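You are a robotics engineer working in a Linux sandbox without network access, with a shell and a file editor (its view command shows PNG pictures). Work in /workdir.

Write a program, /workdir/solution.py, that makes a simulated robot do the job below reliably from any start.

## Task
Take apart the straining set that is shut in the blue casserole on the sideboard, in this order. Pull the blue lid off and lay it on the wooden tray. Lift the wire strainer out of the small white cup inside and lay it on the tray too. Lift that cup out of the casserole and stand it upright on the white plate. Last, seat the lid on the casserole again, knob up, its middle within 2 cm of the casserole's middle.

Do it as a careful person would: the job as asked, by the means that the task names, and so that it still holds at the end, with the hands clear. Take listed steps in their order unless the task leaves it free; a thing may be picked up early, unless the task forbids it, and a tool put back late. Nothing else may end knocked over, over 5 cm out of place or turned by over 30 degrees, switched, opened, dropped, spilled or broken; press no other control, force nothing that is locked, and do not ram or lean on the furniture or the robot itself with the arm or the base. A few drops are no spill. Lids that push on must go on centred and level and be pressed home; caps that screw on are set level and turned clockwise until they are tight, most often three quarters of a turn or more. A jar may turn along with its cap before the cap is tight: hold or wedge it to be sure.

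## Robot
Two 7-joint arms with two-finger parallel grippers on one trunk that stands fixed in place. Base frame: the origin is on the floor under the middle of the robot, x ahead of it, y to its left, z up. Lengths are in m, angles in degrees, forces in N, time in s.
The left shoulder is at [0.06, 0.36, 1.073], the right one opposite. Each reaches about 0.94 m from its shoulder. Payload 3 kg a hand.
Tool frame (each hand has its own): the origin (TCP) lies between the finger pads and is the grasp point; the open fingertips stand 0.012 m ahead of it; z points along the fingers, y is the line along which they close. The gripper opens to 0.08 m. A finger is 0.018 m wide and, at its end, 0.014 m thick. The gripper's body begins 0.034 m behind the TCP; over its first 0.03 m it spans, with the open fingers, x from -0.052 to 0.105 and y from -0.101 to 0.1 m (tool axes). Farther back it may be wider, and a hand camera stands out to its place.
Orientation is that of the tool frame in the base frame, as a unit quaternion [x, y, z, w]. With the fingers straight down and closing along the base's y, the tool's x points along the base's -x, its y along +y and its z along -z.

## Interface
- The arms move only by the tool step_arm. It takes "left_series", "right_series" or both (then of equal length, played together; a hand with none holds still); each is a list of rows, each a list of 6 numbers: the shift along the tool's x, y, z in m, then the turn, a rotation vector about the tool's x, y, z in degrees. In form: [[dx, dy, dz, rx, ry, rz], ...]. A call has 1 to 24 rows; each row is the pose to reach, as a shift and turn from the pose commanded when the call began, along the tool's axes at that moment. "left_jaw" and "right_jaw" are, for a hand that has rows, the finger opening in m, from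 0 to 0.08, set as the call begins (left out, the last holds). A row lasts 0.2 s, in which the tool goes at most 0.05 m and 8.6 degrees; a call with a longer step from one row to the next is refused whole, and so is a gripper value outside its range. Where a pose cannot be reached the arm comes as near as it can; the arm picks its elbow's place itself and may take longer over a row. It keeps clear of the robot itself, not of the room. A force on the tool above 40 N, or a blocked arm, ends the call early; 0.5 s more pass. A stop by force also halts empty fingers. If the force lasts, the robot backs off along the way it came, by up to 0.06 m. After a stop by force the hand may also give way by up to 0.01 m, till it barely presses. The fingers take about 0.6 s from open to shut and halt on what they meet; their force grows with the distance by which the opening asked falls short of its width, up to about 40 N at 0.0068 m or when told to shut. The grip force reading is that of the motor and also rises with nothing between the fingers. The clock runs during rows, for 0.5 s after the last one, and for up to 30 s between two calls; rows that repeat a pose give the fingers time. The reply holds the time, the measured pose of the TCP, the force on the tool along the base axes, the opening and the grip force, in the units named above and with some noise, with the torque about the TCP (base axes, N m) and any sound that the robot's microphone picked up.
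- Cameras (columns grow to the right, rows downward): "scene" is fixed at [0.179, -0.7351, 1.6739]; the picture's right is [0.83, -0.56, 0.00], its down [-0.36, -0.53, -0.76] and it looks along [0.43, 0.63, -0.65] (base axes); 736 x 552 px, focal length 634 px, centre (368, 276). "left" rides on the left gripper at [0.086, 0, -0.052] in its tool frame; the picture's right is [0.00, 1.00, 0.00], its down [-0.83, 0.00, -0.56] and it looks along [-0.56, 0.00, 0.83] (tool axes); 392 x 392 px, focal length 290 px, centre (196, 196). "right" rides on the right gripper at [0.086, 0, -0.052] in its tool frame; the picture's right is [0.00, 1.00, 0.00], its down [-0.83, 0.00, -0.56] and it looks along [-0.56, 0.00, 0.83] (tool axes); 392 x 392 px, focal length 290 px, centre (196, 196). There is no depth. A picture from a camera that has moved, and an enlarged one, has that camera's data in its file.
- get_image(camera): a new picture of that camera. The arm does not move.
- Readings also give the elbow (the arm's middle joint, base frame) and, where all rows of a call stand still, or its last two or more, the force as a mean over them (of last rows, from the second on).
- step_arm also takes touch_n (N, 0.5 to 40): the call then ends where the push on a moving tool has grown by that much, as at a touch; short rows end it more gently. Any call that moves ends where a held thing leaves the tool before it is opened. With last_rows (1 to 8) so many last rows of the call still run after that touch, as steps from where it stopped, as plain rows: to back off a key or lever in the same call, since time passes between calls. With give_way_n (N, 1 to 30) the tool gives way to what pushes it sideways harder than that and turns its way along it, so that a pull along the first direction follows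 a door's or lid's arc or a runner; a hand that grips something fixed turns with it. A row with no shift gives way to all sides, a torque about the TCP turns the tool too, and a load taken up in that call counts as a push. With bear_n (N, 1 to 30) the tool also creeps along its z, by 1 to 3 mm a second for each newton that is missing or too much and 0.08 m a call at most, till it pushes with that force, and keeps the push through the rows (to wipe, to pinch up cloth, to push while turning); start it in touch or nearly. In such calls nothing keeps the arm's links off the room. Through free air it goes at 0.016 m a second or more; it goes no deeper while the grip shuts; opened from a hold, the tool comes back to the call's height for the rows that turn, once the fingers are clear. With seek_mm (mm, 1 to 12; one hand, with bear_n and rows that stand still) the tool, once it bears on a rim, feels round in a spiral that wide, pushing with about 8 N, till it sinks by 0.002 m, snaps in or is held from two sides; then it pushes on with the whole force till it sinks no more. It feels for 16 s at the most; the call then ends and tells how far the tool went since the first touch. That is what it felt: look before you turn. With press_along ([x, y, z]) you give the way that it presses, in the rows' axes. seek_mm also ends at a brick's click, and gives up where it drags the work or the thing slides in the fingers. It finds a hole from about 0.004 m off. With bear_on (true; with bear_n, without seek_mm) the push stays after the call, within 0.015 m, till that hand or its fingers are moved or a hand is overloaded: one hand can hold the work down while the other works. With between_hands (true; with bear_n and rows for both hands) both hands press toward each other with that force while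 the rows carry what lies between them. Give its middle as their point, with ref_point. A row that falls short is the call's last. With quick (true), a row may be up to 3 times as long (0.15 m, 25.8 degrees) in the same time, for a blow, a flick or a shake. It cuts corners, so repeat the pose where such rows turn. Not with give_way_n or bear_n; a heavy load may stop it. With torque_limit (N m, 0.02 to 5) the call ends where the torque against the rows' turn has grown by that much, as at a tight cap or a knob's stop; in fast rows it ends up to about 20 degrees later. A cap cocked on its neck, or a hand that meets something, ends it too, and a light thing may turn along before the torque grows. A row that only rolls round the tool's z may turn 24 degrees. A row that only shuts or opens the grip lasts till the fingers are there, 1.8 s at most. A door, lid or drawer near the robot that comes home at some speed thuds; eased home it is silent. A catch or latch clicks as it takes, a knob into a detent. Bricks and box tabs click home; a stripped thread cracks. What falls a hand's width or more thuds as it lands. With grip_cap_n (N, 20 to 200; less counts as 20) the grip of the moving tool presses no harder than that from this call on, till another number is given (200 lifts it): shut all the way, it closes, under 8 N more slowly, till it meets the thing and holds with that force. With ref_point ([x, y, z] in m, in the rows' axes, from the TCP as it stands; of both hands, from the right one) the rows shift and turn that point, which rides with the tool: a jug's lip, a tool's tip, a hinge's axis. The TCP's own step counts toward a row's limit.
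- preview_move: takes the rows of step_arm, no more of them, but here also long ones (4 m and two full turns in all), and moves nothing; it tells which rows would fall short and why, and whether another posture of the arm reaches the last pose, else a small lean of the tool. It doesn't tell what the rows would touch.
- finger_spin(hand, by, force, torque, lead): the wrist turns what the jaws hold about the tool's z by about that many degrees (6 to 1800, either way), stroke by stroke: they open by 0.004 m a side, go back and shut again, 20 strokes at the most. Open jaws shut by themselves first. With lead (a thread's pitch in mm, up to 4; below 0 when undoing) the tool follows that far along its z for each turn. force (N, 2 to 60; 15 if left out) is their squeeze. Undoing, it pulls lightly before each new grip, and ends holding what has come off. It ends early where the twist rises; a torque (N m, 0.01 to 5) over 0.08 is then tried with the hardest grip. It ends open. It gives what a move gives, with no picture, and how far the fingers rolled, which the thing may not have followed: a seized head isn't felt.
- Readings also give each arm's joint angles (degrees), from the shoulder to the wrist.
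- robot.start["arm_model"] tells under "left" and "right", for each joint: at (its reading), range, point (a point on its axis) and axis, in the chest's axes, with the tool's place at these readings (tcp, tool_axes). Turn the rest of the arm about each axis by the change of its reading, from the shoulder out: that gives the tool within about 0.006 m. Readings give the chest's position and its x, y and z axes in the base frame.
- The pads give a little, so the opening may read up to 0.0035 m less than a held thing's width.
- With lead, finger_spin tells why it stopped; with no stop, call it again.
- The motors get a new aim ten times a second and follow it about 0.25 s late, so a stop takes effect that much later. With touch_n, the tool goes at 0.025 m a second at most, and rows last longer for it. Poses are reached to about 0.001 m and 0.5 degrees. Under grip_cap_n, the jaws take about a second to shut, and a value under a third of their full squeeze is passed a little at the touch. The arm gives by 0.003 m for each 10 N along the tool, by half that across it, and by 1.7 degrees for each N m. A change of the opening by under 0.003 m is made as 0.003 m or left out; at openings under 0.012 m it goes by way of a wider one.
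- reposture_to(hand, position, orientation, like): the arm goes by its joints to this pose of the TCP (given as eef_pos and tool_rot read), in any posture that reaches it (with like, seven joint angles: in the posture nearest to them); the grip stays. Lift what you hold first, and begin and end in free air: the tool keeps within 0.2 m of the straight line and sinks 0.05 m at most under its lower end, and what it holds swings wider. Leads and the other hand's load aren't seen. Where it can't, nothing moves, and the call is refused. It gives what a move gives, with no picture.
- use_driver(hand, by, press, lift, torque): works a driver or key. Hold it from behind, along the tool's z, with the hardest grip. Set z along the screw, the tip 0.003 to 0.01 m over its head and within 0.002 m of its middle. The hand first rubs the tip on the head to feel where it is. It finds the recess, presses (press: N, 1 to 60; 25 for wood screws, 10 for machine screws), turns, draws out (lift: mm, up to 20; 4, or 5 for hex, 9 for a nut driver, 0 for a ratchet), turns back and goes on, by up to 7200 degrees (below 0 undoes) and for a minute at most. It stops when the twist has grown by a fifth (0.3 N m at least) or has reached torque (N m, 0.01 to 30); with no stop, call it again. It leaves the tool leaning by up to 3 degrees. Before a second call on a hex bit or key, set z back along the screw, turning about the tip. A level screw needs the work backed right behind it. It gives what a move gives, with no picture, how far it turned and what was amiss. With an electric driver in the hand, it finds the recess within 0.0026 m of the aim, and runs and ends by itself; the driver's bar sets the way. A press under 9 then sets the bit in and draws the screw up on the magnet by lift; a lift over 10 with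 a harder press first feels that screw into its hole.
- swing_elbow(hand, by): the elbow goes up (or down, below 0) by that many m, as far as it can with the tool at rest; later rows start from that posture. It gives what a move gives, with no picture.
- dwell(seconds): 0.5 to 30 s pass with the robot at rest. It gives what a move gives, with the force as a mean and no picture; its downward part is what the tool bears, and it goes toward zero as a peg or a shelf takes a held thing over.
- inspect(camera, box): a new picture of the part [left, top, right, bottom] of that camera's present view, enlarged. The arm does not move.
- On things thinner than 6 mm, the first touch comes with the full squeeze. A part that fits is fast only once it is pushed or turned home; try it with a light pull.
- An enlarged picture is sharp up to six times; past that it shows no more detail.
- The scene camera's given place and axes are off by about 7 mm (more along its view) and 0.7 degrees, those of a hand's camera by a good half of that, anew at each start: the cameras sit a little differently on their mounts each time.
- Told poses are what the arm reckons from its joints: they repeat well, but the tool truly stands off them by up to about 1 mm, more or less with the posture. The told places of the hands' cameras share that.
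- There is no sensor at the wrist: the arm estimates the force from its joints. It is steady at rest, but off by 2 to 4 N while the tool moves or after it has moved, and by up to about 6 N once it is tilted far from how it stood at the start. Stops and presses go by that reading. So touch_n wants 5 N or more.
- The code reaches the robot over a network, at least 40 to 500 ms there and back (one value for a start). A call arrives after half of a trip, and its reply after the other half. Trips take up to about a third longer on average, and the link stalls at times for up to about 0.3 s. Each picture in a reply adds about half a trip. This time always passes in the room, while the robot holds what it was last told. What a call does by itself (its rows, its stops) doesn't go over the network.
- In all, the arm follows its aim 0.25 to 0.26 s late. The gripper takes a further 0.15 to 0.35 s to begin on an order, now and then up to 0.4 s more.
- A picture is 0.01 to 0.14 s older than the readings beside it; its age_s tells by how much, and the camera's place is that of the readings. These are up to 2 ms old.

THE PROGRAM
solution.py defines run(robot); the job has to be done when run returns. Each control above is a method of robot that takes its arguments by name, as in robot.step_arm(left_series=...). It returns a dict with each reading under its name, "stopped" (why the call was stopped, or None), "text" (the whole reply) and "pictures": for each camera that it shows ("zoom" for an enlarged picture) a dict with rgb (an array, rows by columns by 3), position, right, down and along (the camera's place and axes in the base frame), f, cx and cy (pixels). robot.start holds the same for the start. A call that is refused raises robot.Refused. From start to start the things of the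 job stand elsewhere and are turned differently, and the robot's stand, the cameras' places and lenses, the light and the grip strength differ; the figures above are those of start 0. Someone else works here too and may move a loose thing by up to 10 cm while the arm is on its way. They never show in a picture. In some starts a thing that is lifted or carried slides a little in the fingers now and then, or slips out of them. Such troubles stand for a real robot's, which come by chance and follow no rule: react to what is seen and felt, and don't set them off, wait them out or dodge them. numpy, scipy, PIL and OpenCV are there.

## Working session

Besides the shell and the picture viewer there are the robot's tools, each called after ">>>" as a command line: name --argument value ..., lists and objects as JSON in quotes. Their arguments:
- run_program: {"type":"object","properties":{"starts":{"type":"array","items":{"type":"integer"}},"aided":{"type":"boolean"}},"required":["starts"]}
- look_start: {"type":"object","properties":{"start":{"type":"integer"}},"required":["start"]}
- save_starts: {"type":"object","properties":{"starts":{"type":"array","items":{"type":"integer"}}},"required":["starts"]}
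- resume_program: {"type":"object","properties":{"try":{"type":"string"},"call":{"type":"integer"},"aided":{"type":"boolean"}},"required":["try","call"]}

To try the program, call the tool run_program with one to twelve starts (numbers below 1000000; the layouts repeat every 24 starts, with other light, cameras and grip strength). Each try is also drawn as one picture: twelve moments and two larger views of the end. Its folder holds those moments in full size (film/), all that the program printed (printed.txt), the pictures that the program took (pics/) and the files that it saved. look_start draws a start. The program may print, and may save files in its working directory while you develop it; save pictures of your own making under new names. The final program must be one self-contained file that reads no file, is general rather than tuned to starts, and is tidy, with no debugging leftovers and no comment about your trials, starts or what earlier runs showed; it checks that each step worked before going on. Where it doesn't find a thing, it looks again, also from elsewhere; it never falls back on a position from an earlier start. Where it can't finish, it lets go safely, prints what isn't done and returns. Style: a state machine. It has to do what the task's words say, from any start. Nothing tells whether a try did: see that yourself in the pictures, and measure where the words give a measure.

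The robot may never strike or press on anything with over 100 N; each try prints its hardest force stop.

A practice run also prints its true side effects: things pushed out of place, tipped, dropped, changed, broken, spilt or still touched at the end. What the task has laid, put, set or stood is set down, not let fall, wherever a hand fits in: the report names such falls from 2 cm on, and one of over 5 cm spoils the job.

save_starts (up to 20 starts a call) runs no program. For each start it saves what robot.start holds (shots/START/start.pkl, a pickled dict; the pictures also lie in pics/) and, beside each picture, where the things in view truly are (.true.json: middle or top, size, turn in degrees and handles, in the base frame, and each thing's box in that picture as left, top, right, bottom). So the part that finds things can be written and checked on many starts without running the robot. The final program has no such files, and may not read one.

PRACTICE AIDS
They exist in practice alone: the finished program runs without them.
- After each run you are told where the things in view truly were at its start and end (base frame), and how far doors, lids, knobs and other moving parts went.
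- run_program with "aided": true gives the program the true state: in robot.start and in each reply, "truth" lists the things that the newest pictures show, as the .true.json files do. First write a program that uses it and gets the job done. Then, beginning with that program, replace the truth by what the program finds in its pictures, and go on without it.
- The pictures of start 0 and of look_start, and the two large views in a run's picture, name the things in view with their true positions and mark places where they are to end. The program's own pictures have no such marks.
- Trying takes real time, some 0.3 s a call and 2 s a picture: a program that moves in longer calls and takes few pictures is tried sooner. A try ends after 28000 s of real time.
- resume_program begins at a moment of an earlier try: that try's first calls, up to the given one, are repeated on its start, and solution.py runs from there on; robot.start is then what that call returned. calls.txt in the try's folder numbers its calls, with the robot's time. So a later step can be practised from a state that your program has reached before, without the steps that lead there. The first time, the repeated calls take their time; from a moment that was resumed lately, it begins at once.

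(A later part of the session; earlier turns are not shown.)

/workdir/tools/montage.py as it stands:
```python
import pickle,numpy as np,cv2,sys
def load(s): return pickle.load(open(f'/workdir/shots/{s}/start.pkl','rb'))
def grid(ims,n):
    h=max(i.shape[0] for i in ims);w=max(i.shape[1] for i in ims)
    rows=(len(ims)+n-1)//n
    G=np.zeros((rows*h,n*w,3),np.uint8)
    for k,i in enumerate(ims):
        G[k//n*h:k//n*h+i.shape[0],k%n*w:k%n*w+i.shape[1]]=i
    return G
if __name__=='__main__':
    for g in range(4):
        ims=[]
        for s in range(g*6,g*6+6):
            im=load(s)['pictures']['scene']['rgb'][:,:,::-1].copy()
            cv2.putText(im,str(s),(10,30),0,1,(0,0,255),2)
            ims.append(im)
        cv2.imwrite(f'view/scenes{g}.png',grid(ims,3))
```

```bash
cd /workdir; cat > tools/truth.py <<'E'
import json,pickle
def truth(s):
    T={}
    for c in ('scene','left','right'):
        for t in json.load(open(f'/workdir/shots/{s}/pics/000_{c}.true.json'))['things']:
            T.setdefault(t['name'],t)
    return T
if __name__=='__main__':
    for s in range(28):
        T=truth(s)
        d=pickle.load(open(f'/workdir/shots/{s}/start.pkl','rb'))
        P=d['pictures']
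        print(s,'L',d['left_eef_pos'],'R',d['right_eef_pos'],'chest',d['chest position'],'cam',P['scene']['position'],P['scene']['f'],P['left']['f'])
        print('    ',' | '.join(f"{n[:9]} {t['centre']} {t['yaw']}" for n,t in sorted(T.items()) if n!='casserole lid'), T['casserole lid']['foot_top_z'],T['casserole']['foot_top_z'])
    print({(n,tuple(t['size'])) for s in range(40) for n,t in truth(s).items()})
E
python3 tools/truth.py
```

```text
0 L [0.4966, 0.2018, 1.1433] R [0.4964, -0.2222, 1.1911] chest [-0.0002, 0.0, 1.0732] cam [ 0.179  -0.7351  1.6739] 633.6 290.3
     casserole [0.609, 0.112, 0.876] -45.0 | white pla [0.368, 0.295, 0.83] -129.0 | wooden tr [0.938, -0.2, 0.851] 140.0 [0.924, 0.985] [0.82, 0.931]
1 L [0.4604, 0.4872, 1.1434] R [0.4338, -0.4847, 1.1328] chest [0.0001, 0.0, 1.073] cam [ 0.3871 -0.9168  1.9872] 731.3 290.3
     casserole [0.681, -0.22, 0.876] -90.0 | white pla [0.694, 0.106, 0.83] -109.0 | wooden tr [0.661, -0.697, 0.851] 84.0 [0.924, 0.985] [0.82, 0.931]
2 L [0.4846, 0.0235, 1.1605] R [0.4678, -0.3641, 1.1259] chest [0.0001, 0.0001, 1.0731] cam [0.6529 0.514  1.6692] 509.6 290.3
     casserole [0.76, -0.166, 0.876] -90.0 | white pla [0.72, 0.104, 0.83] -90.0 | wooden tr [0.778, -0.672, 0.851] 176.0 [0.924, 0.985] [0.82, 0.931]
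3 L [0.6213, 0.0581, 1.1864] R [0.417, -0.3616, 1.1781] chest [-0.0001, 0.0, 1.073] cam [0.5993 0.6414 1.7033] 495.4 290.3
     casserole [0.723, -0.12, 0.876] -90.0 | white pla [0.622, 0.228, 0.83] 35.0 | wooden tr [0.743, -0.52, 0.851] -90.0 [0.924, 0.985] [0.82, 0.931]
4 L [0.5483, 0.214, 1.1089] R [0.6004, -0.2772, 1.1447] chest [0.0001, -0.0, 1.0728] cam [0.5989 0.7253 1.7883] 504.7 290.3
     casserole [0.66, 0.04, 0.876] -90.0 | white pla [0.752, 0.395, 0.83] 17.0 | wooden tr [0.669, -0.324, 0.851] -174.0 [0.924, 0.985] [0.82, 0.931]
5 L [0.6118, 0.1939, 1.1901] R [0.5543, -0.2798, 1.1873] chest [0.0001, 0.0001, 1.0729] cam [ 1.0685 -0.68    1.8671] 598.5 290.3
     casserole [0.62, 0.03, 0.876] -45.0 | white pla [0.371, 0.188, 0.83] 40.0 | wooden tr [0.94, -0.281, 0.851] -76.0 [0.924, 0.985] [0.82, 0.931]
6 L [0.3347, 0.0269, 1.1786] R [0.4675, -0.4587, 1.1195] chest [0.0, -0.0001, 1.0729] cam [0.5238 1.2646 2.1192] 758.3 290.3
     casserole [0.56, -0.151, 0.876] -90.0 | white pla [0.705, 0.266, 0.83] -93.0 | wooden tr [0.589, -0.597, 0.851] -94.0 [0.924, 0.985] [0.82, 0.931]
7 L [0.4642, 0.4745, 1.1135] R [0.3523, -0.5119, 1.2161] chest [-0.0001, -0.0, 1.0729] cam [0.2234 0.8965 1.9851] 758.3 290.3
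     casserole [0.673, -0.22, 0.876] -90.0 | white pla [0.76, 0.084, 0.83] -1.0 | wooden tr [0.568, -0.741, 0.851] 90.0 [0.924, 0.985] [0.82, 0.931]
8 L [0.5388, 0.139, 1.1469] R [0.5346, -0.3753, 1.1261] chest [0.0002, 0.0, 1.073] cam [0.7335 1.0862 1.9344] 682.9 290.3
     casserole [0.61, -0.028, 0.876] -90.0 | white pla [0.63, 0.396, 0.83] -155.0 | wooden tr [0.608, -0.477, 0.851] -17.0 [0.924, 0.985] [0.82, 0.931]
9 L [0.4848, -0.016, 1.1921] R [0.5456, -0.4384, 1.1181] chest [-0.0003, 0.0001, 1.0729] cam [0.5107 0.7358 2.1966] 606.0 290.3
     casserole [0.61, -0.141, 0.876] -90.0 | white pla [0.508, 0.33, 0.83] 84.0 | wooden tr [0.638, -0.591, 0.851] -98.0 [0.924, 0.985] [0.82, 0.931]
10 L [0.5158, -0.0008, 1.1388] R [0.5414, -0.4407, 1.163] chest [0.0, -0.0, 1.073] cam [-0.2451 -0.8704  1.557 ] 758.3 290.3
     casserole [0.602, -0.12, 0.876] -90.0 | white pla [0.452, 0.217, 0.83] -112.0 | wooden tr [0.544, -0.581, 0.851] -69.0 [0.924, 0.985] [0.82, 0.931]
11 L [0.528, -0.0351, 1.1354] R [0.3404, -0.4823, 1.2041] chest [0.0001, 0.0001, 1.0729] cam [-0.3032 -0.7165  1.6899] 604.3 290.3
     casserole [0.56, -0.183, 0.876] -90.0 | white pla [0.52, 0.087, 0.83] -90.0 | wooden tr [0.559, -0.748, 0.851] 103.0 [0.924, 0.985] [0.82, 0.931]
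12 L [0.4851, 0.0001, 1.1826] R [0.3875, -0.3647, 1.1646] chest [0.0001, 0.0002, 1.073] cam [-0.0975 -0.9479  1.7138] 626.8 290.3
     casserole [0.51, -0.122, 0.876] -90.0 | white pla [0.47, 0.148, 0.83] -90.0 | wooden tr [0.526, -0.646, 0.851] 74.0 [0.924, 0.985] [0.82, 0.931]
13 L [0.4847, -0.0216, 1.1126] R [0.4669, -0.4846, 1.175] chest [-0.0001, -0.0002, 1.073] cam [0.6344 0.9615 1.8485] 705.2 290.3
     casserole [0.61, -0.224, 0.876] -90.0 | white pla [0.529, 0.214, 0.83] 95.0 | wooden tr [0.614, -0.691, 0.851] -33.0 [0.924, 0.985] [0.82, 0.931]
14 L [0.6564, 0.1251, 1.1109] R [0.5462, -0.4329, 1.1641] chest [0.0001, -0.0001, 1.0729] cam [ 0.4045 -0.5918  2.0605] 663.3 290.3
     casserole [0.701, -0.07, 0.876] -90.0 | white pla [0.686, 0.271, 0.83] 68.0 | wooden tr [0.667, -0.678, 0.851] 179.0 [0.924, 0.985] [0.82, 0.931]
15 L [0.5409, 0.0385, 1.1582] R [0.4588, -0.4549, 1.1972] chest [-0.0001, 0.0, 1.0731] cam [-0.0647 -0.9115  1.7154] 635.2 290.3
     casserole [0.56, -0.078, 0.876] -90.0 | white pla [0.52, 0.192, 0.83] -90.0 | wooden tr [0.57, -0.589, 0.851] 47.0 [0.924, 0.985] [0.82, 0.931]
16 L [0.4842, -0.0308, 1.2012] R [0.4194, -0.3663, 1.1171] chest [0.0001, 0.0001, 1.073] cam [0.152  0.6493 1.5438] 712.5 290.3
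     casserole [0.56, -0.117, 0.876] -90.0 | white pla [0.625, 0.239, 0.83] -180.0 | wooden tr [0.55, -0.64, 0.851] -3.0 [0.924, 0.985] [0.82, 0.931]
17 L [0.6501, 0.0727, 1.1908] R [0.5375, -0.3913, 1.212] chest [0.0, 0.0, 1.073] cam [0.8459 0.9188 2.0307] 695.0 290.3
     casserole [0.684, -0.07, 0.876] -90.0 | white pla [0.696, 0.282, 0.83] 32.0 | wooden tr [0.757, -0.551, 0.851] -128.0 [0.924, 0.985] [0.82, 0.931]
18 L [0.4833, 0.0412, 1.1902] R [0.4075, -0.3879, 1.21] chest [-0.0002, -0.0001, 1.0731] cam [0.7111 0.7735 1.6194] 531.2 290.3
     casserole [0.61, -0.097, 0.876] -90.0 | white pla [0.608, 0.278, 0.83] -142.0 | wooden tr [0.654, -0.59, 0.851] 112.0 [0.924, 0.985] [0.82, 0.931]
19 L [0.5102, 0.1259, 1.2163] R [0.5342, -0.2499, 1.1495] chest [0.0002, -0.0, 1.0731] cam [ 1.1841 -0.4421  1.8949] 455.4 290.3
     casserole [0.629, 0.022, 0.876] -45.0 | white pla [0.435, 0.266, 0.83] 17.0 | wooden tr [0.919, -0.331, 0.851] 131.0 [0.924, 0.985] [0.82, 0.931]
20 L [0.486, 0.2668, 1.1164] R [0.5292, -0.2009, 1.1668] chest [0.0001, -0.0, 1.0729] cam [ 0.1768 -0.7278  1.5856] 638.1 290.3
     casserole [0.603, 0.118, 0.876] -45.0 | white pla [0.384, 0.281, 0.83] -45.0 | wooden tr [0.973, -0.249, 0.851] -138.0 [0.924, 0.985] [0.82, 0.931]
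21 L [0.4959, 0.2341, 1.1536] R [0.6124, -0.3165, 1.1751] chest [-0.0001, 0.0, 1.0731] cam [ 0.1689 -0.8142  1.559 ] 609.6 290.3
     casserole [0.597, 0.054, 0.876] -45.0 | white pla [0.378, 0.217, 0.83] -45.0 | wooden tr [0.946, -0.258, 0.851] 99.0 [0.924, 0.985] [0.82, 0.931]
22 L [0.5441, 0.0394, 1.19] R [0.4422, -0.3811, 1.1787] chest [0.0001, 0.0001, 1.0731] cam [0.6174 0.8061 1.9643] 699.2 290.3
     casserole [0.61, -0.18, 0.876] -90.0 | white pla [0.632, 0.15, 0.83] -21.0 | wooden tr [0.683, -0.603, 0.851] -96.0 [0.924, 0.985] [0.82, 0.931]
23 L [0.5175, -0.0106, 1.1399] R [0.38, -0.4368, 1.1756] chest [0.0001, 0.0, 1.0729] cam [-0.2166 -0.8691  1.5862] 593.3 290.3
     casserole [0.56, -0.109, 0.876] -90.0 | white pla [0.577, 0.17, 0.83] 89.0 | wooden tr [0.629, -0.63, 0.851] 74.0 [0.924, 0.985] [0.82, 0.931]
24 L [0.5657, 0.2313, 1.1896] R [0.6434, -0.2524, 1.1657] chest [0.0002, -0.0001, 1.073] cam [ 0.1985 -0.7505  1.5885] 703.6 290.3
     casserole [0.609, 0.112, 0.876] -45.0 | white pla [0.368, 0.295, 0.83] -129.0 | wooden tr [0.938, -0.2, 0.851] 140.0 [0.924, 0.985] [0.82, 0.931]
25 L [0.4848, 0.0221, 1.1258] R [0.4149, -0.4878, 1.1355] chest [-0.0, -0.0, 1.0731] cam [0.6464 0.949  2.3277] 758.3 290.3
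     casserole [0.681, -0.22, 0.876] -90.0 | white pla [0.694, 0.106, 0.83] -109.0 | wooden tr [0.661, -0.697, 0.851] 84.0 [0.924, 0.985] [0.82, 0.931]
26 L [0.4077, 0.0495, 1.1129] R [0.3707, -0.4116, 1.1424] chest [0.0, -0.0, 1.0729] cam [0.8922 0.5667 1.6106] 592.8 290.3
     casserole [0.76, -0.166, 0.876] -90.0 | white pla [0.72, 0.104, 0.83] -90.0 | wooden tr [0.778, -0.672, 0.851] 176.0 [0.924, 0.985] [0.82, 0.931]
27 L [0.5652, 0.0298, 1.2173] R [0.4387, -0.4148, 1.1564] chest [0.0001, 0.0001, 1.0729] cam [0.7444 0.6835 1.6403] 540.5 290.3
     casserole [0.723, -0.12, 0.876] -90.0 | white pla [0.622, 0.228, 0.83] 35.0 | wooden tr [0.743, -0.52, 0.851] -90.0 [0.924, 0.985] [0.82, 0.931]
{('white plate', (0.21, 0.21, 0.021)), ('casserole', (0.308, 0.243, 0.111)), ('casserole lid', (0.245, 0.245, 0.06)), ('wooden tray', (0.46, 0.31, 0.062))}
```

```bash
cd /workdir; cat > tools/base.py <<'E'
import numpy as np, cv2, pickle
from scipy.spatial.transform import Rotation as Rot

def down(yaw):
    """tool pointing down; yaw 0: camera toward -x, fingers close along y"""
    return Rot.from_euler('z', yaw, degrees=True) * Rot.from_quat([0, 1, 0, 0])

class R:
    def __init__(s, robot):
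        s.r = robot; s.last = robot.start; s.n = 0
    def pose(s, h):
        return np.array(s.last[h + '_eef_pos']), Rot.from_quat(s.last[h + '_tool_rot'])
    def call(s, name, **k):
        s.last = {**s.last, **getattr(s.r, name)(**k)}
        return s.last
    def show(s, h, tag=''):
        l = s.last
        print(tag, 't', l['clock'], h, l[h + '_eef_pos'], 'F', l[h + '_force'], 'T', l[h + '_ft_torque'], 'w', l[h + '_gripper_width'], 'g', l[h + '_grasp_force'], 'J', l[h + '_joint angles'], 'stop', l['stopped'])
    def move(s, h, p, rot=None, step=0.04, jaw=None, hold=0, **k):
        while True:
            p0, r0 = s.pose(h)
            r1 = r0 if rot is None else rot
            d = r0.inv().apply(np.array(p) - p0); w = (r0.inv() * r1).as_rotvec(degrees=True)
            n = max(1, int(np.ceil(max(np.linalg.norm(d) / step, np.linalg.norm(w) / 8))))
            rows = [list(map(float, np.r_[d, w] * (i + 1) / n)) for i in range(min(n, 24))]
            rows += [rows[-1]] * min(hold, 24 - len(rows))
            a = {h + '_series': rows}
            if jaw is not None: a[h + '_jaw'] = jaw
            s.call('step_arm', **a, **k)
            s.show(h, 'move')
            if n <= 24 or s.last['stopped']: return s.last
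    def jaw(s, h, w, n=4, **k):
        s.call('step_arm', **{h + '_series': [[0] * 6] * n, h + '_jaw': w}, **k); s.show(h, 'jaw')
    def pic(s, cam, tag, box=None):
        r = s.r.get_image(camera=cam) if box is None else s.r.inspect(camera=cam, box=box)
        p = r['pictures'][cam if box is None else 'zoom']
        pickle.dump({'pic': p, 'truth': r.get('truth'), 'state': {k: v for k, v in s.last.items() if k != 'pictures'}}, open(f'{tag}.pkl', 'wb'))
        return r
    def truth(s, name):
        return [t for t in s.last['truth'] if t['name'] == name][0]
E
cat tools/base.py > solution.py; cat >> solution.py <<'E'

def run(robot):
    r = R(robot)
    print(type(robot.start['truth']), robot.start['truth'])
    T = robot.start['truth']
    if isinstance(T, dict): T = T['things']
    T = {t['name']: t for t in T}
    c = np.array(T['casserole']['centre']); tr = np.array(T['wooden tray']['centre'])
    out = r.move('left', [0.35, 0.4, 1.2])
    print(out['text']); print(out['pictures'].keys())
    r.move('right', [c[0] - 0.03, c[1], 1.12], down(0))
    r.pic('right', 'a')
    r.move('right', [c[0] - 0.06, c[1], 1.02], down(0))
    r.pic('right', 'b')
    r.pic('right', 'bz', [96, 96, 296, 296])
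    r.move('right', [c[0], c[1], 1.02], down(0))
    r.move('right', [c[0], c[1], 0.975], down(0))
    r.pic('right', 'c')
    r.jaw('right', 0.0)
    print(r.last['text'])
    r.move('right', [c[0], c[1], 1.0], step=0.005, hold=3)
    print(r.last['text'])
    r.move('right', [c[0], c[1], 1.12], hold=3)
    r.pic('scene', 'd')
    r.move('right', [tr[0], tr[1], 1.12], hold=3)
    r.move('right', [tr[0], tr[1], 0.92], hold=3)
    r.move('right', [tr[0], tr[1], 0.86], step=0.005, touch_n=6)
    print(r.last['text'])
    r.jaw('right', 0.08)
    r.move('right', [tr[0], tr[1], 1.12], hold=3)
    r.move('right', [c[0] - 0.08, c[1], 1.12], down(0))
    print(r.pic('right', 'e')['truth'])
    r.move('right', [c[0], c[1], 1.02], down(0))
    r.pic('right', 'f')
    r.pic('right', 'fz', [96, 50, 296, 250])
    r.move('right', [c[0]-0.05, c[1], 0.98], down(0))
    r.pic('right', 'g')
    r.move('right', [c[0], c[1], 1.02], down(70))
    r.pic('right', 'h')
    r.move('right', [c[0], c[1], 1.02], down(-70))
    r.pic('right', 'i')
    r.move('right', [0.4, -0.4, 1.2], down(0))
    print(r.pic('scene', 'j')['truth'])
E
```

```text
(no output)
```

>>> run_program --starts '[6]' --aided true

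```text
start 6: the program ran to its end; ended at 44 s after 31 calls; force stops 0; side effects: none; picture: runs/003_start6/film.png
truly, at the start (base frame, m): casserole lid middle [0.56, -0.151, 0.954], turned -90.0 degrees; wooden tray middle [0.589, -0.597, 0.851], turned -94.0 degrees; white plate middle [0.705, 0.266, 0.83], turned -93.0 degrees; casserole middle [0.56, -0.151, 0.876], turned -90.0 degrees
truly, at the end (base frame, m): casserole lid middle [0.59, -0.597, 0.859], turned -90.0 degrees; wooden tray middle [0.589, -0.597, 0.851], turned -94.0 degrees; tea strainer middle [0.515, -0.147, 0.89], turned -90.0 degrees; ramekin middle [0.515, -0.151, 0.849], turned -90.0 degrees; white plate middle [0.705, 0.266, 0.83], turned -93.0 degrees; casserole middle [0.56, -0.151, 0.876], turned -90.0 degrees
, -0.821, 0.876]]}, {'name': 'tea strainer', 'centre': [0.515, -0.147, 0.89], 'size': [0.184, 0.065, 0.047], 'yaw': -90.0, 'tilt': 8, 'foot_top_z': [0.854, 0.925], 'handles': [[0.515, -0.109, 0.875]]}, {'name': 'ramekin', 'centre': [0.515, -0.151, 0.849], 'size': [0.09, 0.088, 0.046], 'yaw': -90.0, 'tilt': 0, 'foot_top_z': [0.826, 0.872]}, {'name': 'white plate', 'centre': [0.705, 0.266, 0.83], 'size': [0.21, 0.21, 0.021], 'yaw': -93.0, 'tilt': 0, 'foot_top_z': [0.82, 0.841]}, {'name': 'casserole', 'centre': [0.56, -0.151, 0.876], 'size': [0.308, 0.243, 0.111], 'yaw': -90.0, 'tilt': 0, 'foot_top_z': [0.82, 0.931], 'handles': [[0.56, -0.296, 0.915], [0.56, -0.006, 0.915]]}]
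move t 33.0 right [0.5591, -0.1508, 1.0193] F [0.9, -1.0, -1.1] T [0.14, 0.06, -0.01] w 0.08 g 0.1 J [-1.5, 2.5, 24.3, 123.6, -0.8, 54.4, 23.3] stop None
move t 34.5 right [0.5104, -0.1515, 0.9804] F [1.1, 1.9, -1.0] T [-0.15, 0.03, -0.04] w 0.08 g 0.0 J [-0.3, -1.8, 25.1, 135.0, 0.9, 46.9, 24.3] stop None
move t 37.0 right [0.5604, -0.1511, 1.02] F [-0.6, -0.6, -2.0] T [0.17, -0.02, 0.08] w 0.08 g 0.0 J [-0.6, 2.4, 23.5, 123.7, -1.4, 54.0, -46.6] stop None
move t 41.4 right [0.5598, -0.1507, 1.0196] F [1.7, -0.7, -1.7] T [0.26, 0.21, -0.01] w 0.08 g 0.0 J [3.2, 2.2, 19.6, 124.0, -0.8, 53.6, 93.5] stop None
move t 44.0 right [0.4008, -0.4001, 1.2007] F [1.7, -0.2, -1.1] T [0.02, 0.15, -0.11] w 0.08 g 0.0 J [-0.4, -39.2, -4.6, 135.6, -3.0, 83.8, -3.9] stop None
[{'name': 'casserole lid', 'centre': [0.59, -0.597, 0.859], 'size': [0.245, 0.245, 0.06], 'yaw': -90.0, 'tilt': 0, 'foot_top_z': [0.829, 0.889], 'handles': [[0.59, -0.597, 0.883]]}, {'name': 'wooden tray', 'centre': [0.589, -0.597, 0.851], 'size': [0.46, 0.31, 0.062], 'yaw': -94.0, 'tilt': 0, 'foot_top_z': [0.82, 0.882], 'handles': [[0.603, -0.373, 0.876], [0.575, -0.821, 0.876]]}, {'name': 'tea strainer', 'centre': [0.515, -0.147, 0.89], 'size': [0.184, 0.065, 0.047], 'yaw': -90.0, 'tilt': 8, 'foot_top_z': [0.854, 0.925], 'handles': [[0.515, -0.109, 0.875]]}, {'name': 'ramekin', 'centre': [0.515, -0.151, 0.849], 'size': [0.09, 0.088, 0.046], 'yaw': -90.0, 'tilt': 0, 'foot_top_z': [0.826, 0.872]}, {'name': 'white plate', 'centre': [0.705, 0.266, 0.83], 'size': [0.21, 0.21, 0.021], 'yaw': -93.0, 'tilt': 0, 'foot_top_z': [0.82, 0.841]}, {'name': 'casserole', 'centre': [0.56, -0.151, 0.876], 'size': [0.308, 0.243, 0.111], 'yaw': -90.0, 'tilt': 0, 'foot_top_z': [0.82, 0.931], 'handles': [[0.56, -0.296, 0.915], [0.56, -0.006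, 0.915]]}]
```

```bash
cd /workdir; ls runs/003_start6 runs/003_start6/*/; cut -c1-260 runs/003_start6/printed.txt | head -120; cat runs/003_start6/calls.txt | cut -c1-150
```

```text
runs/003_start6:
a.pkl
b.pkl
bz.pkl
c.pkl
calls.txt
d.pkl
e.pkl
f.pkl
film
film.png
fz.pkl
g.pkl
h.pkl
i.pkl
j.pkl
pics
printed.txt
solution.py

runs/003_start6/film/:
00_0s.png
01_6s.png
02_13s.png
03_13s.png
04_15s.png
05_21s.png
06_28s.png
07_34s.png
08_41s.png
09_41s.png
10_44s.png
11_44s.png

runs/003_start6/pics/:
000_left.json
000_left.png
000_right.json
000_right.png
000_scene.json
000_scene.png
003_right.json
003_right.png
006_right.json
006_right.png
007_zoom.json
007_zoom.png
010_right.json
010_right.png
015_scene.json
015_scene.png
024_right.json
024_right.png
026_right.json
026_right.png
027_zoom.json
027_zoom.png
030_right.json
030_right.png
032_right.json
032_right.png
035_right.json
035_right.png
037_scene.json
037_scene.png
<class 'list'> [{'name': 'casserole lid', 'centre': [0.56, -0.151, 0.954], 'size': [0.245, 0.245, 0.06], 'yaw': -90.0, 'tilt': 0, 'foot_top_z': [0.924, 0.985], 'handles': [[0.56, -0.151, 0.978]]}, {'name': 'wooden tray', 'centre': [0.589, -0.597, 0.851], 'size
move t 2.6 left [0.3495, 0.4007, 1.2] F [-1.2, -1.0, 0.8] T [0.01, -0.25, 0.12] w 0.08 g 0.1 J [25.2, -53.5, -21.2, 140.7, -16.7, 90.9, 11.9] stop None
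clock: 2.6
left_eef_pos: [0.3495, 0.4007, 1.2]
left_tool_rot: [0.001, 1.0, -0.002, -0.001]
left_force: [-1.2, -1.0, 0.8]
left_ft_torque: [0.01, -0.25, 0.12]
left_gripper_width: 0.08
left_grasp_force: 0.1
left_joint angles: [25.2, -53.5, -21.2, 140.7, -16.7, 90.9, 11.9]
left_elbow: [-0.1159, 0.4758, 1.3231]
right_eef_pos: [0.4675, -0.4587, 1.1194]
right_tool_rot: [0.0, 1.0, 0.0, 0.0]
right_force: [1.3, 0.0, -0.8]
right_ft_torque: [0.03, 0.19, 0.02]
right_gripper_width: 0.08
right_grasp_force: 0.1
right_joint angles: [-12.7, -24.4, -0.8, 136.6, -0.4, 67.8, -13.3]
right_elbow: [0.0059, -0.349, 1.395]
left joints allow a turn about the tool's z of: [270.0, -200.0]
chest position: [0.0, -0.0002, 1.0729]
chest axes: [[1.0, 0.0, 0.0], [0.0, 1.0, 0.0002], [0.0, -0.0002, 1.0]]
dict_keys([])
move t 4.8 right [0.5301, -0.151, 1.1197] F [0.2, 0.0, -1.0] T [-0.07, 0.0, 0.06] w 0.08 g 0.0 J [0.8, -8.1, 22.2, 119.9, 3.1, 67.8, 21.6] stop None
move t 6.2 right [0.4999, -0.1503, 1.02] F [1.1, 0.9, 1.0] T [-0.05, 0.06, 0.04] w 0.08 g 0.0 J [2.0, -7.2, 23.2, 134.3, 3.6, 52.4, 22.8] stop None
move t 7.5 right [0.5606, -0.1513, 1.0207] F [-0.2, -1.1, -2.2] T [0.17, 0.04, -0.07] w 0.08 g 0.0 J [0.7, 2.5, 22.1, 123.4, -1.2, 54.3, 23.4] stop None
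move t 8.5 right [0.5597, -0.1507, 0.975] F [0.0, -0.3, 2.7] T [0.06, -0.04, 0.0] w 0.08 g 0.0 J [1.1, 6.3, 21.9, 126.4, -3.2, 47.8, 25.0] stop None
jaw t 10.7 right [0.5597, -0.1509, 0.9749] F [0.0, -0.6, 2.4] T [0.08, -0.04, -0.04] w 0.0406 g 42.6 J [1.1, 6.3, 21.9, 126.4, -3.2, 47.8, 25.0] stop None
clock: 10.7
left_eef_pos: [0.35, 0.4003, 1.2004]
left_tool_rot: [0.0, 1.0, 0.0, -0.001]
left_force: [-0.8, -0.3, 3.4]
left_mean force: [-0.78, -0.31, 3.32]
left_ft_torque: [-0.09, -0.13, -0.09]
left_gripper_width: 0.08
left_grasp_force: 0.0
left_joint angles: [25.2, -53.4, -21.0, 140.7, -16.7, 90.8, 12.0]
left_elbow: [-0.1148, 0.475, 1.323]
right_eef_pos: [0.5597, -0.1509, 0.9749]
right_tool_rot: [0.0, 1.0, 0.0, 0.0]
right_force: [0.0, -0.6, 2.4]
right_mean force: [0.1, -0.47, 2.36]
right_ft_torque: [0.08, -0.04, -0.04]
right_gripper_width: 0.0406
right_grasp_force: 42.6
right_joint angles: [1.1, 6.3, 21.9, 126.4, -3.2, 47.8, 25.0]
right_elbow: [0.17, -0.3271, 1.3788]
right joints allow a turn about the tool's z of: [90.0, -230.0]
chest position: [0.0, -0.0001, 1.0729]
chest axes: [[1.0, 0.0, 0.0], [0.0, 1.0, 0.0], [0.0, 0.0, 1.0]]
move t 13.1 right [0.5604, -0.151, 0.9999] F [-0.3, 0.3, -13.9] T [-0.02, 0.01, -0.07] w 0.0406 g 42.7 J [1.0, 4.1, 21.9, 125.0, -1.9, 51.3, 24.1] stop None
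clock: 13.1
left_eef_pos: [0.3502, 0.4003, 1.2004]
left_tool_rot: [0.0, 1.0, 0.0, -0.001]
left_force: [-0.8, -0.3, 3.3]
left_mean force: [-0.82, -0.31, 3.33]
left_ft_torque: [-0.05, -0.2, -0.13]
left_gripper_width: 0.08
left_grasp_force: 0.1
left_joint angles: [25.2, -53.4, -21.0, 140.7, -16.7, 90.8, 12.0]
left_elbow: [-0.1148, 0.475, 1.323]
right_eef_pos: [0.5604, -0.151, 0.9999]
right_tool_rot: [0.0, 1.0, 0.0, 0.0]
right_force: [-0.3, 0.3, -13.9]
right_mean force: [-0.18, 0.25, -13.76]
right_ft_torque: [-0.02, 0.01, -0.07]
right_gripper_width: 0.0406
right_grasp_force: 42.7
right_joint angles: [1.0, 4.1, 21.9, 125.0, -1.9, 51.3, 24.1]
right_elbow: [0.1579, -0.3279, 1.3831]
right joints allow a turn about the tool's z of: [90.0, -230.0]
chest position: [0.0002, -0.0002, 1.0729]
chest axes: [[1.0, 0.0, -0.0002], [0.0, 1.0, 0.0001], [0.0002, -0.0001, 1.0]]
move t 15.1 right [0.5593, -0.1516, 1.1197] F [1.5, 0.2, -11.2] T [0.02, 0.25, 0.04] w 0.0406 g 42.7 J [1.0, -3.2, 21.3, 114.8, 1.2, 68.2, 21.8] stop None
move t 18.9 right [0.5895, -0.5972, 1.1179] F [0.8, 0.3, -13.2] T [0.0, 0.08, 0.01] w 0.0406 g 42.6 J [-19.0, 3.7, -5.3, 106.9, 0.7, 69.2, -24.8] stop None
move t 21.1 right [0.5882, -0.597, 0.92] F [1.6, -0.8, -12.3] T [0.17, 0.19, -0.01] w 0.0406 g 42.9 J [-22.2, 16.4, -2.0, 120.8, 1.3, 42.6, -25.4] stop None
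move t 23.9 right [0.5898, -0.5971, 0.8795] F [2.6, 0.9, -12.5] T [-0.16, 0.2, 0.04] w 0.0406 g 42.5 J [-22.2, 21.0, -2.0, 121.1, 1.6, 37.6, -25.5] stop stopped in row 11 (right hand): the force on the tool changed by as much as was asked; the commanded pose n
clock: 23.9
left_eef_pos: [0.3502, 0.4001, 1.2004]
left_tool_rot: [0.0, 1.0, 0.0, -0.001]
left_force: [-1.8, 1.4, 2.4]
left_ft_torque: [-0.38, -0.31, -0.06]
left_gripper_width: 0.08
left_grasp_force: 0.0
left_joint angles: [25.2, -53.4, -21.0, 140.7, -16.7, 90.8, 12.0]
left_elbow: [-0.1148, 0.475, 1.323]
right_eef_pos: [0.5898, -0.5971, 0.8795]
right_tool_rot: [-0.002, 1.0, 0.001, 0.003]
right_force: [2.6, 0.9, -12.5]
right_ft_torque: [-0.16, 0.2, 0.04]
right_gripper_width: 0.0406
right_grasp_force: 42.5
right_joint angles: [-22.2, 21.0, -2.0, 121.1, 1.6, 37.6, -25.5]
right_elbow: [0.2349, -0.4341, 1.3391]
right joints allow a turn about the tool's z of: [180.0, -220.0]
chest position: [0.0002, -0.0003, 1.0729]
chest axes: [[1.0, 0.0, -0.0002], [0.0, 1.0, 0.0002], [0.0002, -0.0002, 1.0]]
stopped in row 11 (right hand): the force on the tool changed by as much as was asked; the commanded pose now lies on the row's line, as far along as the tool got
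jaw t 25.9 right [0.5894, -0.5966, 0.8796] F [0.5, 1.1, -0.4] T [-0.07, 0.04, -0.03] w 0.08 g 0.0 J [-22.2, 21.0, -2.0, 121.1, 1.6, 37.6, -25.5] stop None
move t 28.5 right [0.5888, -0.5974, 1.1206] F [0.1, -0.2, -1.4] T [-0.09, 0.06, -0.08] w 0.08 g 0.1 J [-21.5, 3.6, -2.8, 106.8, 0.5, 69.4, -24.7] stop None
move t 31.5 right [0.4811, -0.1507, 1.121] F [1.4, 0.4, -1.9] T [-0.01, 0.14, 0.12] w 0.08 g 0.1 J [0.3, -17.0, 23.9, 128.0, 7.3, 67.6, 20.6] stop None
[{'name': 'casserole lid', 'centre': [0.59, -0.597, 0.859], 'size': [0.245, 0.245, 0.06], 'yaw': -90.0, 'tilt': 0, 'foot_top_z': [0.829, 0.889], 'handles': [[0.59, -0.597, 0.883]]}, {'name': 'wooden tray', 'centre': [0.589, -0.597, 0.851], 'size': [0.46, 0.31,
move t 33.0 right [0.5591, -0.1508, 1.0193] F [0.9, -1.0, -1.1] T [0.14, 0.06, -0.01] w 0.08 g 0.1 J [-1.5, 2.5, 24.3, 123.6, -0.8, 54.4, 23.3] stop None
move t 34.5 right [0.5104, -0.1515, 0.9804] F [1.1, 1.9, -1.0] T [-0.15, 0.03, -0.04] w 0.08 g 0.0 J [-0.3, -1.8, 25.1, 135.0, 0.9, 46.9, 24.3] stop None
move t 37.0 right [0.5604, -0.1511, 1.02] F [-0.6, -0.6, -2.0] T [0.17, -0.02, 0.08] w 0.08 g 0.0 J [-0.6, 2.4, 23.5, 123.7, -1.4, 54.0, -46.6] stop None
move t 41.4 right [0.5598, -0.1507, 1.0196] F [1.7, -0.7, -1.7] T [0.26, 0.21, -0.01] w 0.08 g 0.0 J [3.2, 2.2, 19.6, 124.0, -0.8, 53.6, 93.5] stop None
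move t 44.0 right [0.4008, -0.4001, 1.2007] F [1.7, -0.2, -1.1] T [0.02, 0.15, -0.11] w 0.08 g 0.0 J [-0.4, -39.2, -4.6, 135.6, -3.0, 83.8, -3.9] stop None
[{'name': 'casserole lid', 'centre': [0.59, -0.597, 0.859], 'size': [0.245, 0.245, 0.06], 'yaw': -90.0, 'tilt': 0, 'foot_top_z': [0.829, 0.889], 'handles': [[0.59, -0.597, 0.883]]}, {'name': 'wooden tray', 'centre': [0.589, -0.597, 0.851], 'size': [0.46, 0.31,
1 2.6 s step_arm
2 4.8 s step_arm
3 4.9 s get_image
4 6.2 s step_arm
5 6.3 s get_image
6 6.5 s inspect
7 7.5 s step_arm
8 8.5 s step_arm
9 8.6 s get_image
10 10.7 s step_arm
11 13.1 s step_arm
12 15.1 s step_arm
13 15.2 s get_image
14 18.9 s step_arm
15 21.1 s step_arm
16 23.9 s step_arm
17 25.9 s step_arm
18 28.5 s step_arm
19 31.5 s step_arm
20 31.6 s get_image
21 33.0 s step_arm
22 33.1 s get_image
23 33.3 s inspect
24 34.5 s step_arm
25 34.6 s get_image
26 37.0 s step_arm
27 37.1 s get_image
28 41.4 s step_arm
29 41.5 s get_image
30 44.0 s step_arm
31 44.1 s get_image
```

View /workdir/runs/003_start6/film.png

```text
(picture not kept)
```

```bash
cd /workdir; cat > tools/mont.py <<'E'
import sys,cv2,numpy as np
sys.path.insert(0,'/workdir/tools')
from montage import grid
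out=sys.argv[1];n=int(sys.argv[2]);sz=int(sys.argv[3])
ims=[]
for f in sys.argv[4:]:
    im=cv2.imread(f); k=sz/max(im.shape[:2]); im=cv2.resize(im,None,fx=k,fy=k,interpolation=cv2.INTER_CUBIC if k>1 else cv2.INTER_AREA)
    cv2.putText(im,f.split('/')[1][-9:]+' '+f.split('/')[-1][:-4],(5,15),0,0.5,(0,255,255),1); ims.append(im)
cv2.imwrite(out,grid(ims,n))
E
P=runs/003_start6/pics; python3 tools/mont.py view/m.png 3 600 $P/003_right.png $P/006_right.png $P/007_zoom.png $P/010_right.png $P/024_right.png $P/026_right.png $P/027_zoom.png $P/030_right.png $P/032_right.png; cat $P/027_zoom.json; python3 -c "
import cv2;print(cv2.imread('$P/027_zoom.png').shape)"
```

```text
{"position": [0.473, -0.1511, 1.0725], "right": [0.0004, 1.0, 0.0038], "down": [0.8311, -0.0024, 0.5561], "along": [0.5561, 0.0029, -0.8311], "f": 569.1, "cx": 196.0, "cy": 286.2, "age_s": 0.055}(392, 392, 3)
```

View /workdir/view/m.png

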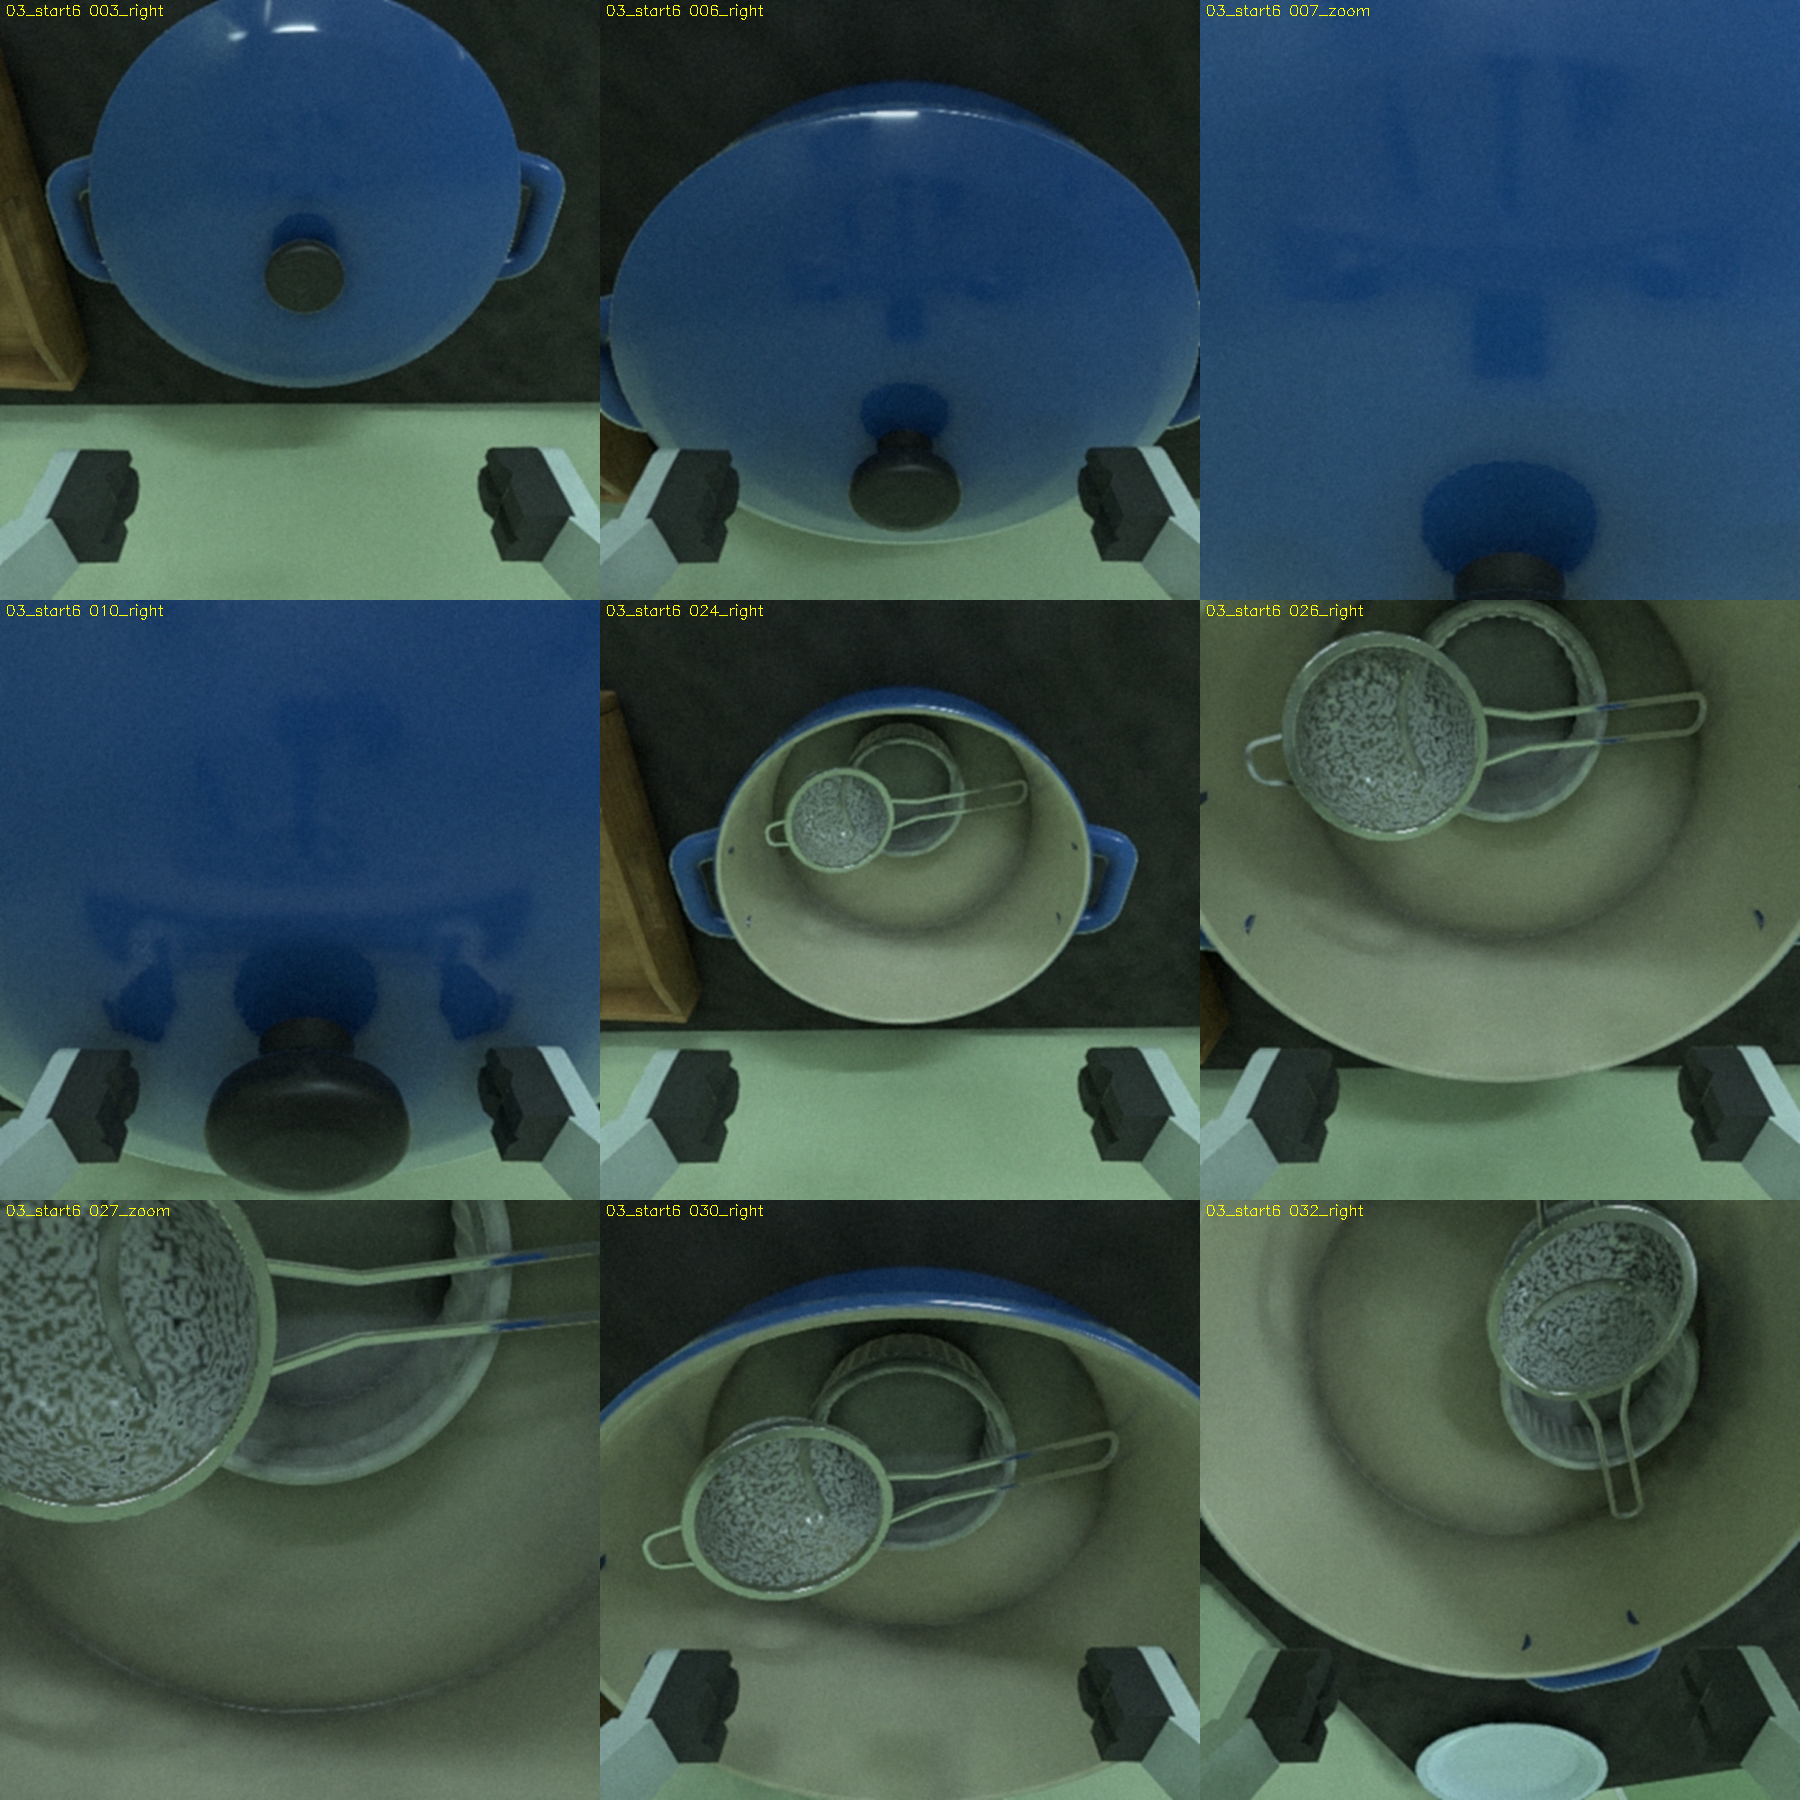

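```bash
cd /workdir; cat > tools/reach.py <<'E'
import sys; sys.path.insert(0,'tools')
from truth import truth
import numpy as np
L=np.array([.06,.36]);R=np.array([.06,-.36])
for s in range(24):
    T=truth(s)
    c,p,t=[np.array(T[n]['centre'][:2]) for n in('casserole','white plate','wooden tray')]
    a=np.radians(T['wooden tray']['yaw']);u=np.array([np.cos(a),np.sin(a)]);v=np.array([-u[1],u[0]])
    d=min(np.linalg.norm(t+i*.09*u+j*.015*v-R) for i in(-1,1) for j in(-1,1))
    n=np.linalg.norm
    print(s,'cas L %.3f R %.3f | plate L %.3f R %.3f | tray R %.3f near %.3f | c-p %.3f c-t %.3f'%(n(c-L),n(c-R),n(p-L),n(p-R),n(t-R),d,n(c-p),n(c-t)))
E
python3 tools/reach.py
cat tools/base.py > solution.py; cat >> solution.py <<'E'

def tilt(yaw, t):
    return down(yaw) * Rot.from_euler('y', -t, degrees=True)

def run(robot):
    r = R(robot)
    T = {t['name']: t for t in robot.start['truth']}
    r.move('left', [0.30, 0.45, 1.22])
    r.move('right', [0.30, -0.45, 1.22])
    T.update({t['name']: t for t in r.pic('scene', 's0')['truth']})
    c = np.array(T['casserole']['centre']); tr = np.array(T['wooden tray']['centre'])
    S = np.array([.06, -.36, 0])
    a = np.radians(T['wooden tray']['yaw']); u = np.array([np.cos(a), np.sin(a), 0]); v = np.array([-u[1], u[0], 0])
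    spot = min((tr + i * .08 * u + j * .008 * v for i in (-1, 1) for j in (-1, 1)), key=lambda p: np.linalg.norm(p - S))
    az = lambda p: np.degrees(np.arctan2(p[1] + .36, p[0] - .06))
    def look(p, yaw, tag, t=0, d=0.3):
        rot = tilt(yaw, t)
        pos = np.array(p) - rot.apply(np.array([.086, 0, -.052]) + d * np.array([-.56, 0, .83]))
        r.move('right', pos, rot); return r.pic('right', tag)
    y = az(c)
    look([c[0], c[1], .94], y, 'l0')
    look([c[0], c[1], .94], y + 60, 'l1')
    T.update({t['name']: t for t in look([c[0], c[1], .94], y - 60, 'l2')['truth']})
    c = np.array(T['casserole']['centre'])
    far = np.linalg.norm((spot - S)[:2])
    t = 25 if far > .76 else 0
    r.move('right', [c[0], c[1], 1.03], tilt(y, t))
    r.move('right', [c[0], c[1], 0.976], tilt(y, t), step=.02)
    r.pic('right', 'k0')
    r.jaw('right', 0.0)
    for z in (.978, .98, .983, .987, 1.0): r.move('right', [c[0], c[1], z], hold=2)
    r.move('right', [c[0], c[1], 1.02], hold=2)
    r.pic('right', 'k1')
    r.move('right', [spot[0], spot[1], 1.0], tilt(az(spot), t), step=.03)
    r.move('right', [spot[0], spot[1], 0.90], step=.03, hold=2)
    r.move('right', [spot[0], spot[1], 0.87], step=0.003, touch_n=6)
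    r.jaw('right', 0.08)
    r.move('right', [spot[0] - .02, spot[1], .98])
    look([spot[0], spot[1], .84], az(spot), 't0', t=0, d=.33)
    look([c[0], c[1], .88], y, 'i0', d=.33)
    look([c[0], c[1], .88], y + 70, 'i1', d=.27)
    look([c[0], c[1], .88], y - 70, 'i2', d=.27)
    look([c[0], c[1], .88], y, 'i3', t=-25, d=.25)
    r.move('right', [0.30, -0.45, 1.22], down(0))
    print(r.pic('scene', 's1')['truth'])
E
```

```text
0 cas L 0.602 R 0.724 | plate L 0.315 R 0.724 | tray R 0.892 near 0.826 | c-p 0.303 c-t 0.453
1 cas L 0.850 R 0.637 | plate L 0.683 R 0.787 | tray R 0.689 near 0.644 | c-p 0.326 c-t 0.477
2 cas L 0.876 R 0.726 | plate L 0.708 R 0.807 | tray R 0.783 near 0.693 | c-p 0.273 c-t 0.506
3 cas L 0.819 R 0.705 | plate L 0.577 R 0.813 | tray R 0.701 near 0.672 | c-p 0.362 c-t 0.400
4 cas L 0.680 R 0.721 | plate L 0.693 R 1.024 | tray R 0.610 near 0.520 | c-p 0.367 c-t 0.364
5 cas L 0.650 R 0.682 | plate L 0.355 R 0.630 | tray R 0.884 near 0.859 | c-p 0.295 c-t 0.446
6 cas L 0.715 R 0.542 | plate L 0.652 R 0.899 | tray R 0.580 near 0.540 | c-p 0.441 c-t 0.447
7 cas L 0.844 R 0.629 | plate L 0.752 R 0.829 | tray R 0.635 near 0.572 | c-p 0.316 c-t 0.531
8 cas L 0.673 R 0.642 | plate L 0.571 R 0.947 | tray R 0.560 near 0.469 | c-p 0.424 c-t 0.449
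9 cas L 0.744 R 0.592 | plate L 0.449 R 0.823 | tray R 0.622 near 0.592 | c-p 0.482 c-t 0.451
10 cas L 0.724 R 0.593 | plate L 0.417 R 0.698 | tray R 0.532 near 0.460 | c-p 0.369 c-t 0.465
11 cas L 0.738 R 0.530 | plate L 0.535 R 0.641 | tray R 0.632 near 0.555 | c-p 0.273 c-t 0.565
12 cas L 0.659 R 0.509 | plate L 0.462 R 0.653 | tray R 0.547 near 0.515 | c-p 0.273 c-t 0.524
13 cas L 0.802 R 0.567 | plate L 0.491 R 0.741 | tray R 0.645 near 0.555 | c-p 0.445 c-t 0.467
14 cas L 0.772 R 0.704 | plate L 0.632 R 0.889 | tray R 0.685 near 0.599 | c-p 0.341 c-t 0.609
15 cas L 0.665 R 0.574 | plate L 0.490 R 0.719 | tray R 0.559 near 0.522 | c-p 0.273 c-t 0.511
16 cas L 0.691 R 0.556 | plate L 0.578 R 0.823 | tray R 0.564 near 0.478 | c-p 0.362 c-t 0.523
17 cas L 0.758 R 0.688 | plate L 0.641 R 0.904 | tray R 0.723 near 0.679 | c-p 0.352 c-t 0.487
18 cas L 0.715 R 0.610 | plate L 0.554 R 0.841 | tray R 0.637 near 0.567 | c-p 0.375 c-t 0.495
19 cas L 0.662 R 0.685 | plate L 0.387 R 0.730 | tray R 0.859 near 0.793 | c-p 0.312 c-t 0.457
20 cas L 0.594 R 0.723 | plate L 0.333 R 0.718 | tray R 0.920 near 0.838 | c-p 0.273 c-t 0.521
21 cas L 0.618 R 0.678 | plate L 0.349 R 0.659 | tray R 0.892 near 0.878 | c-p 0.273 c-t 0.468
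22 cas L 0.771 R 0.579 | plate L 0.609 R 0.766 | tray R 0.669 near 0.636 | c-p 0.331 c-t 0.429
23 cas L 0.686 R 0.559 | plate L 0.551 R 0.740 | tray R 0.630 near 0.607 | c-p 0.280 c-t 0.526
```

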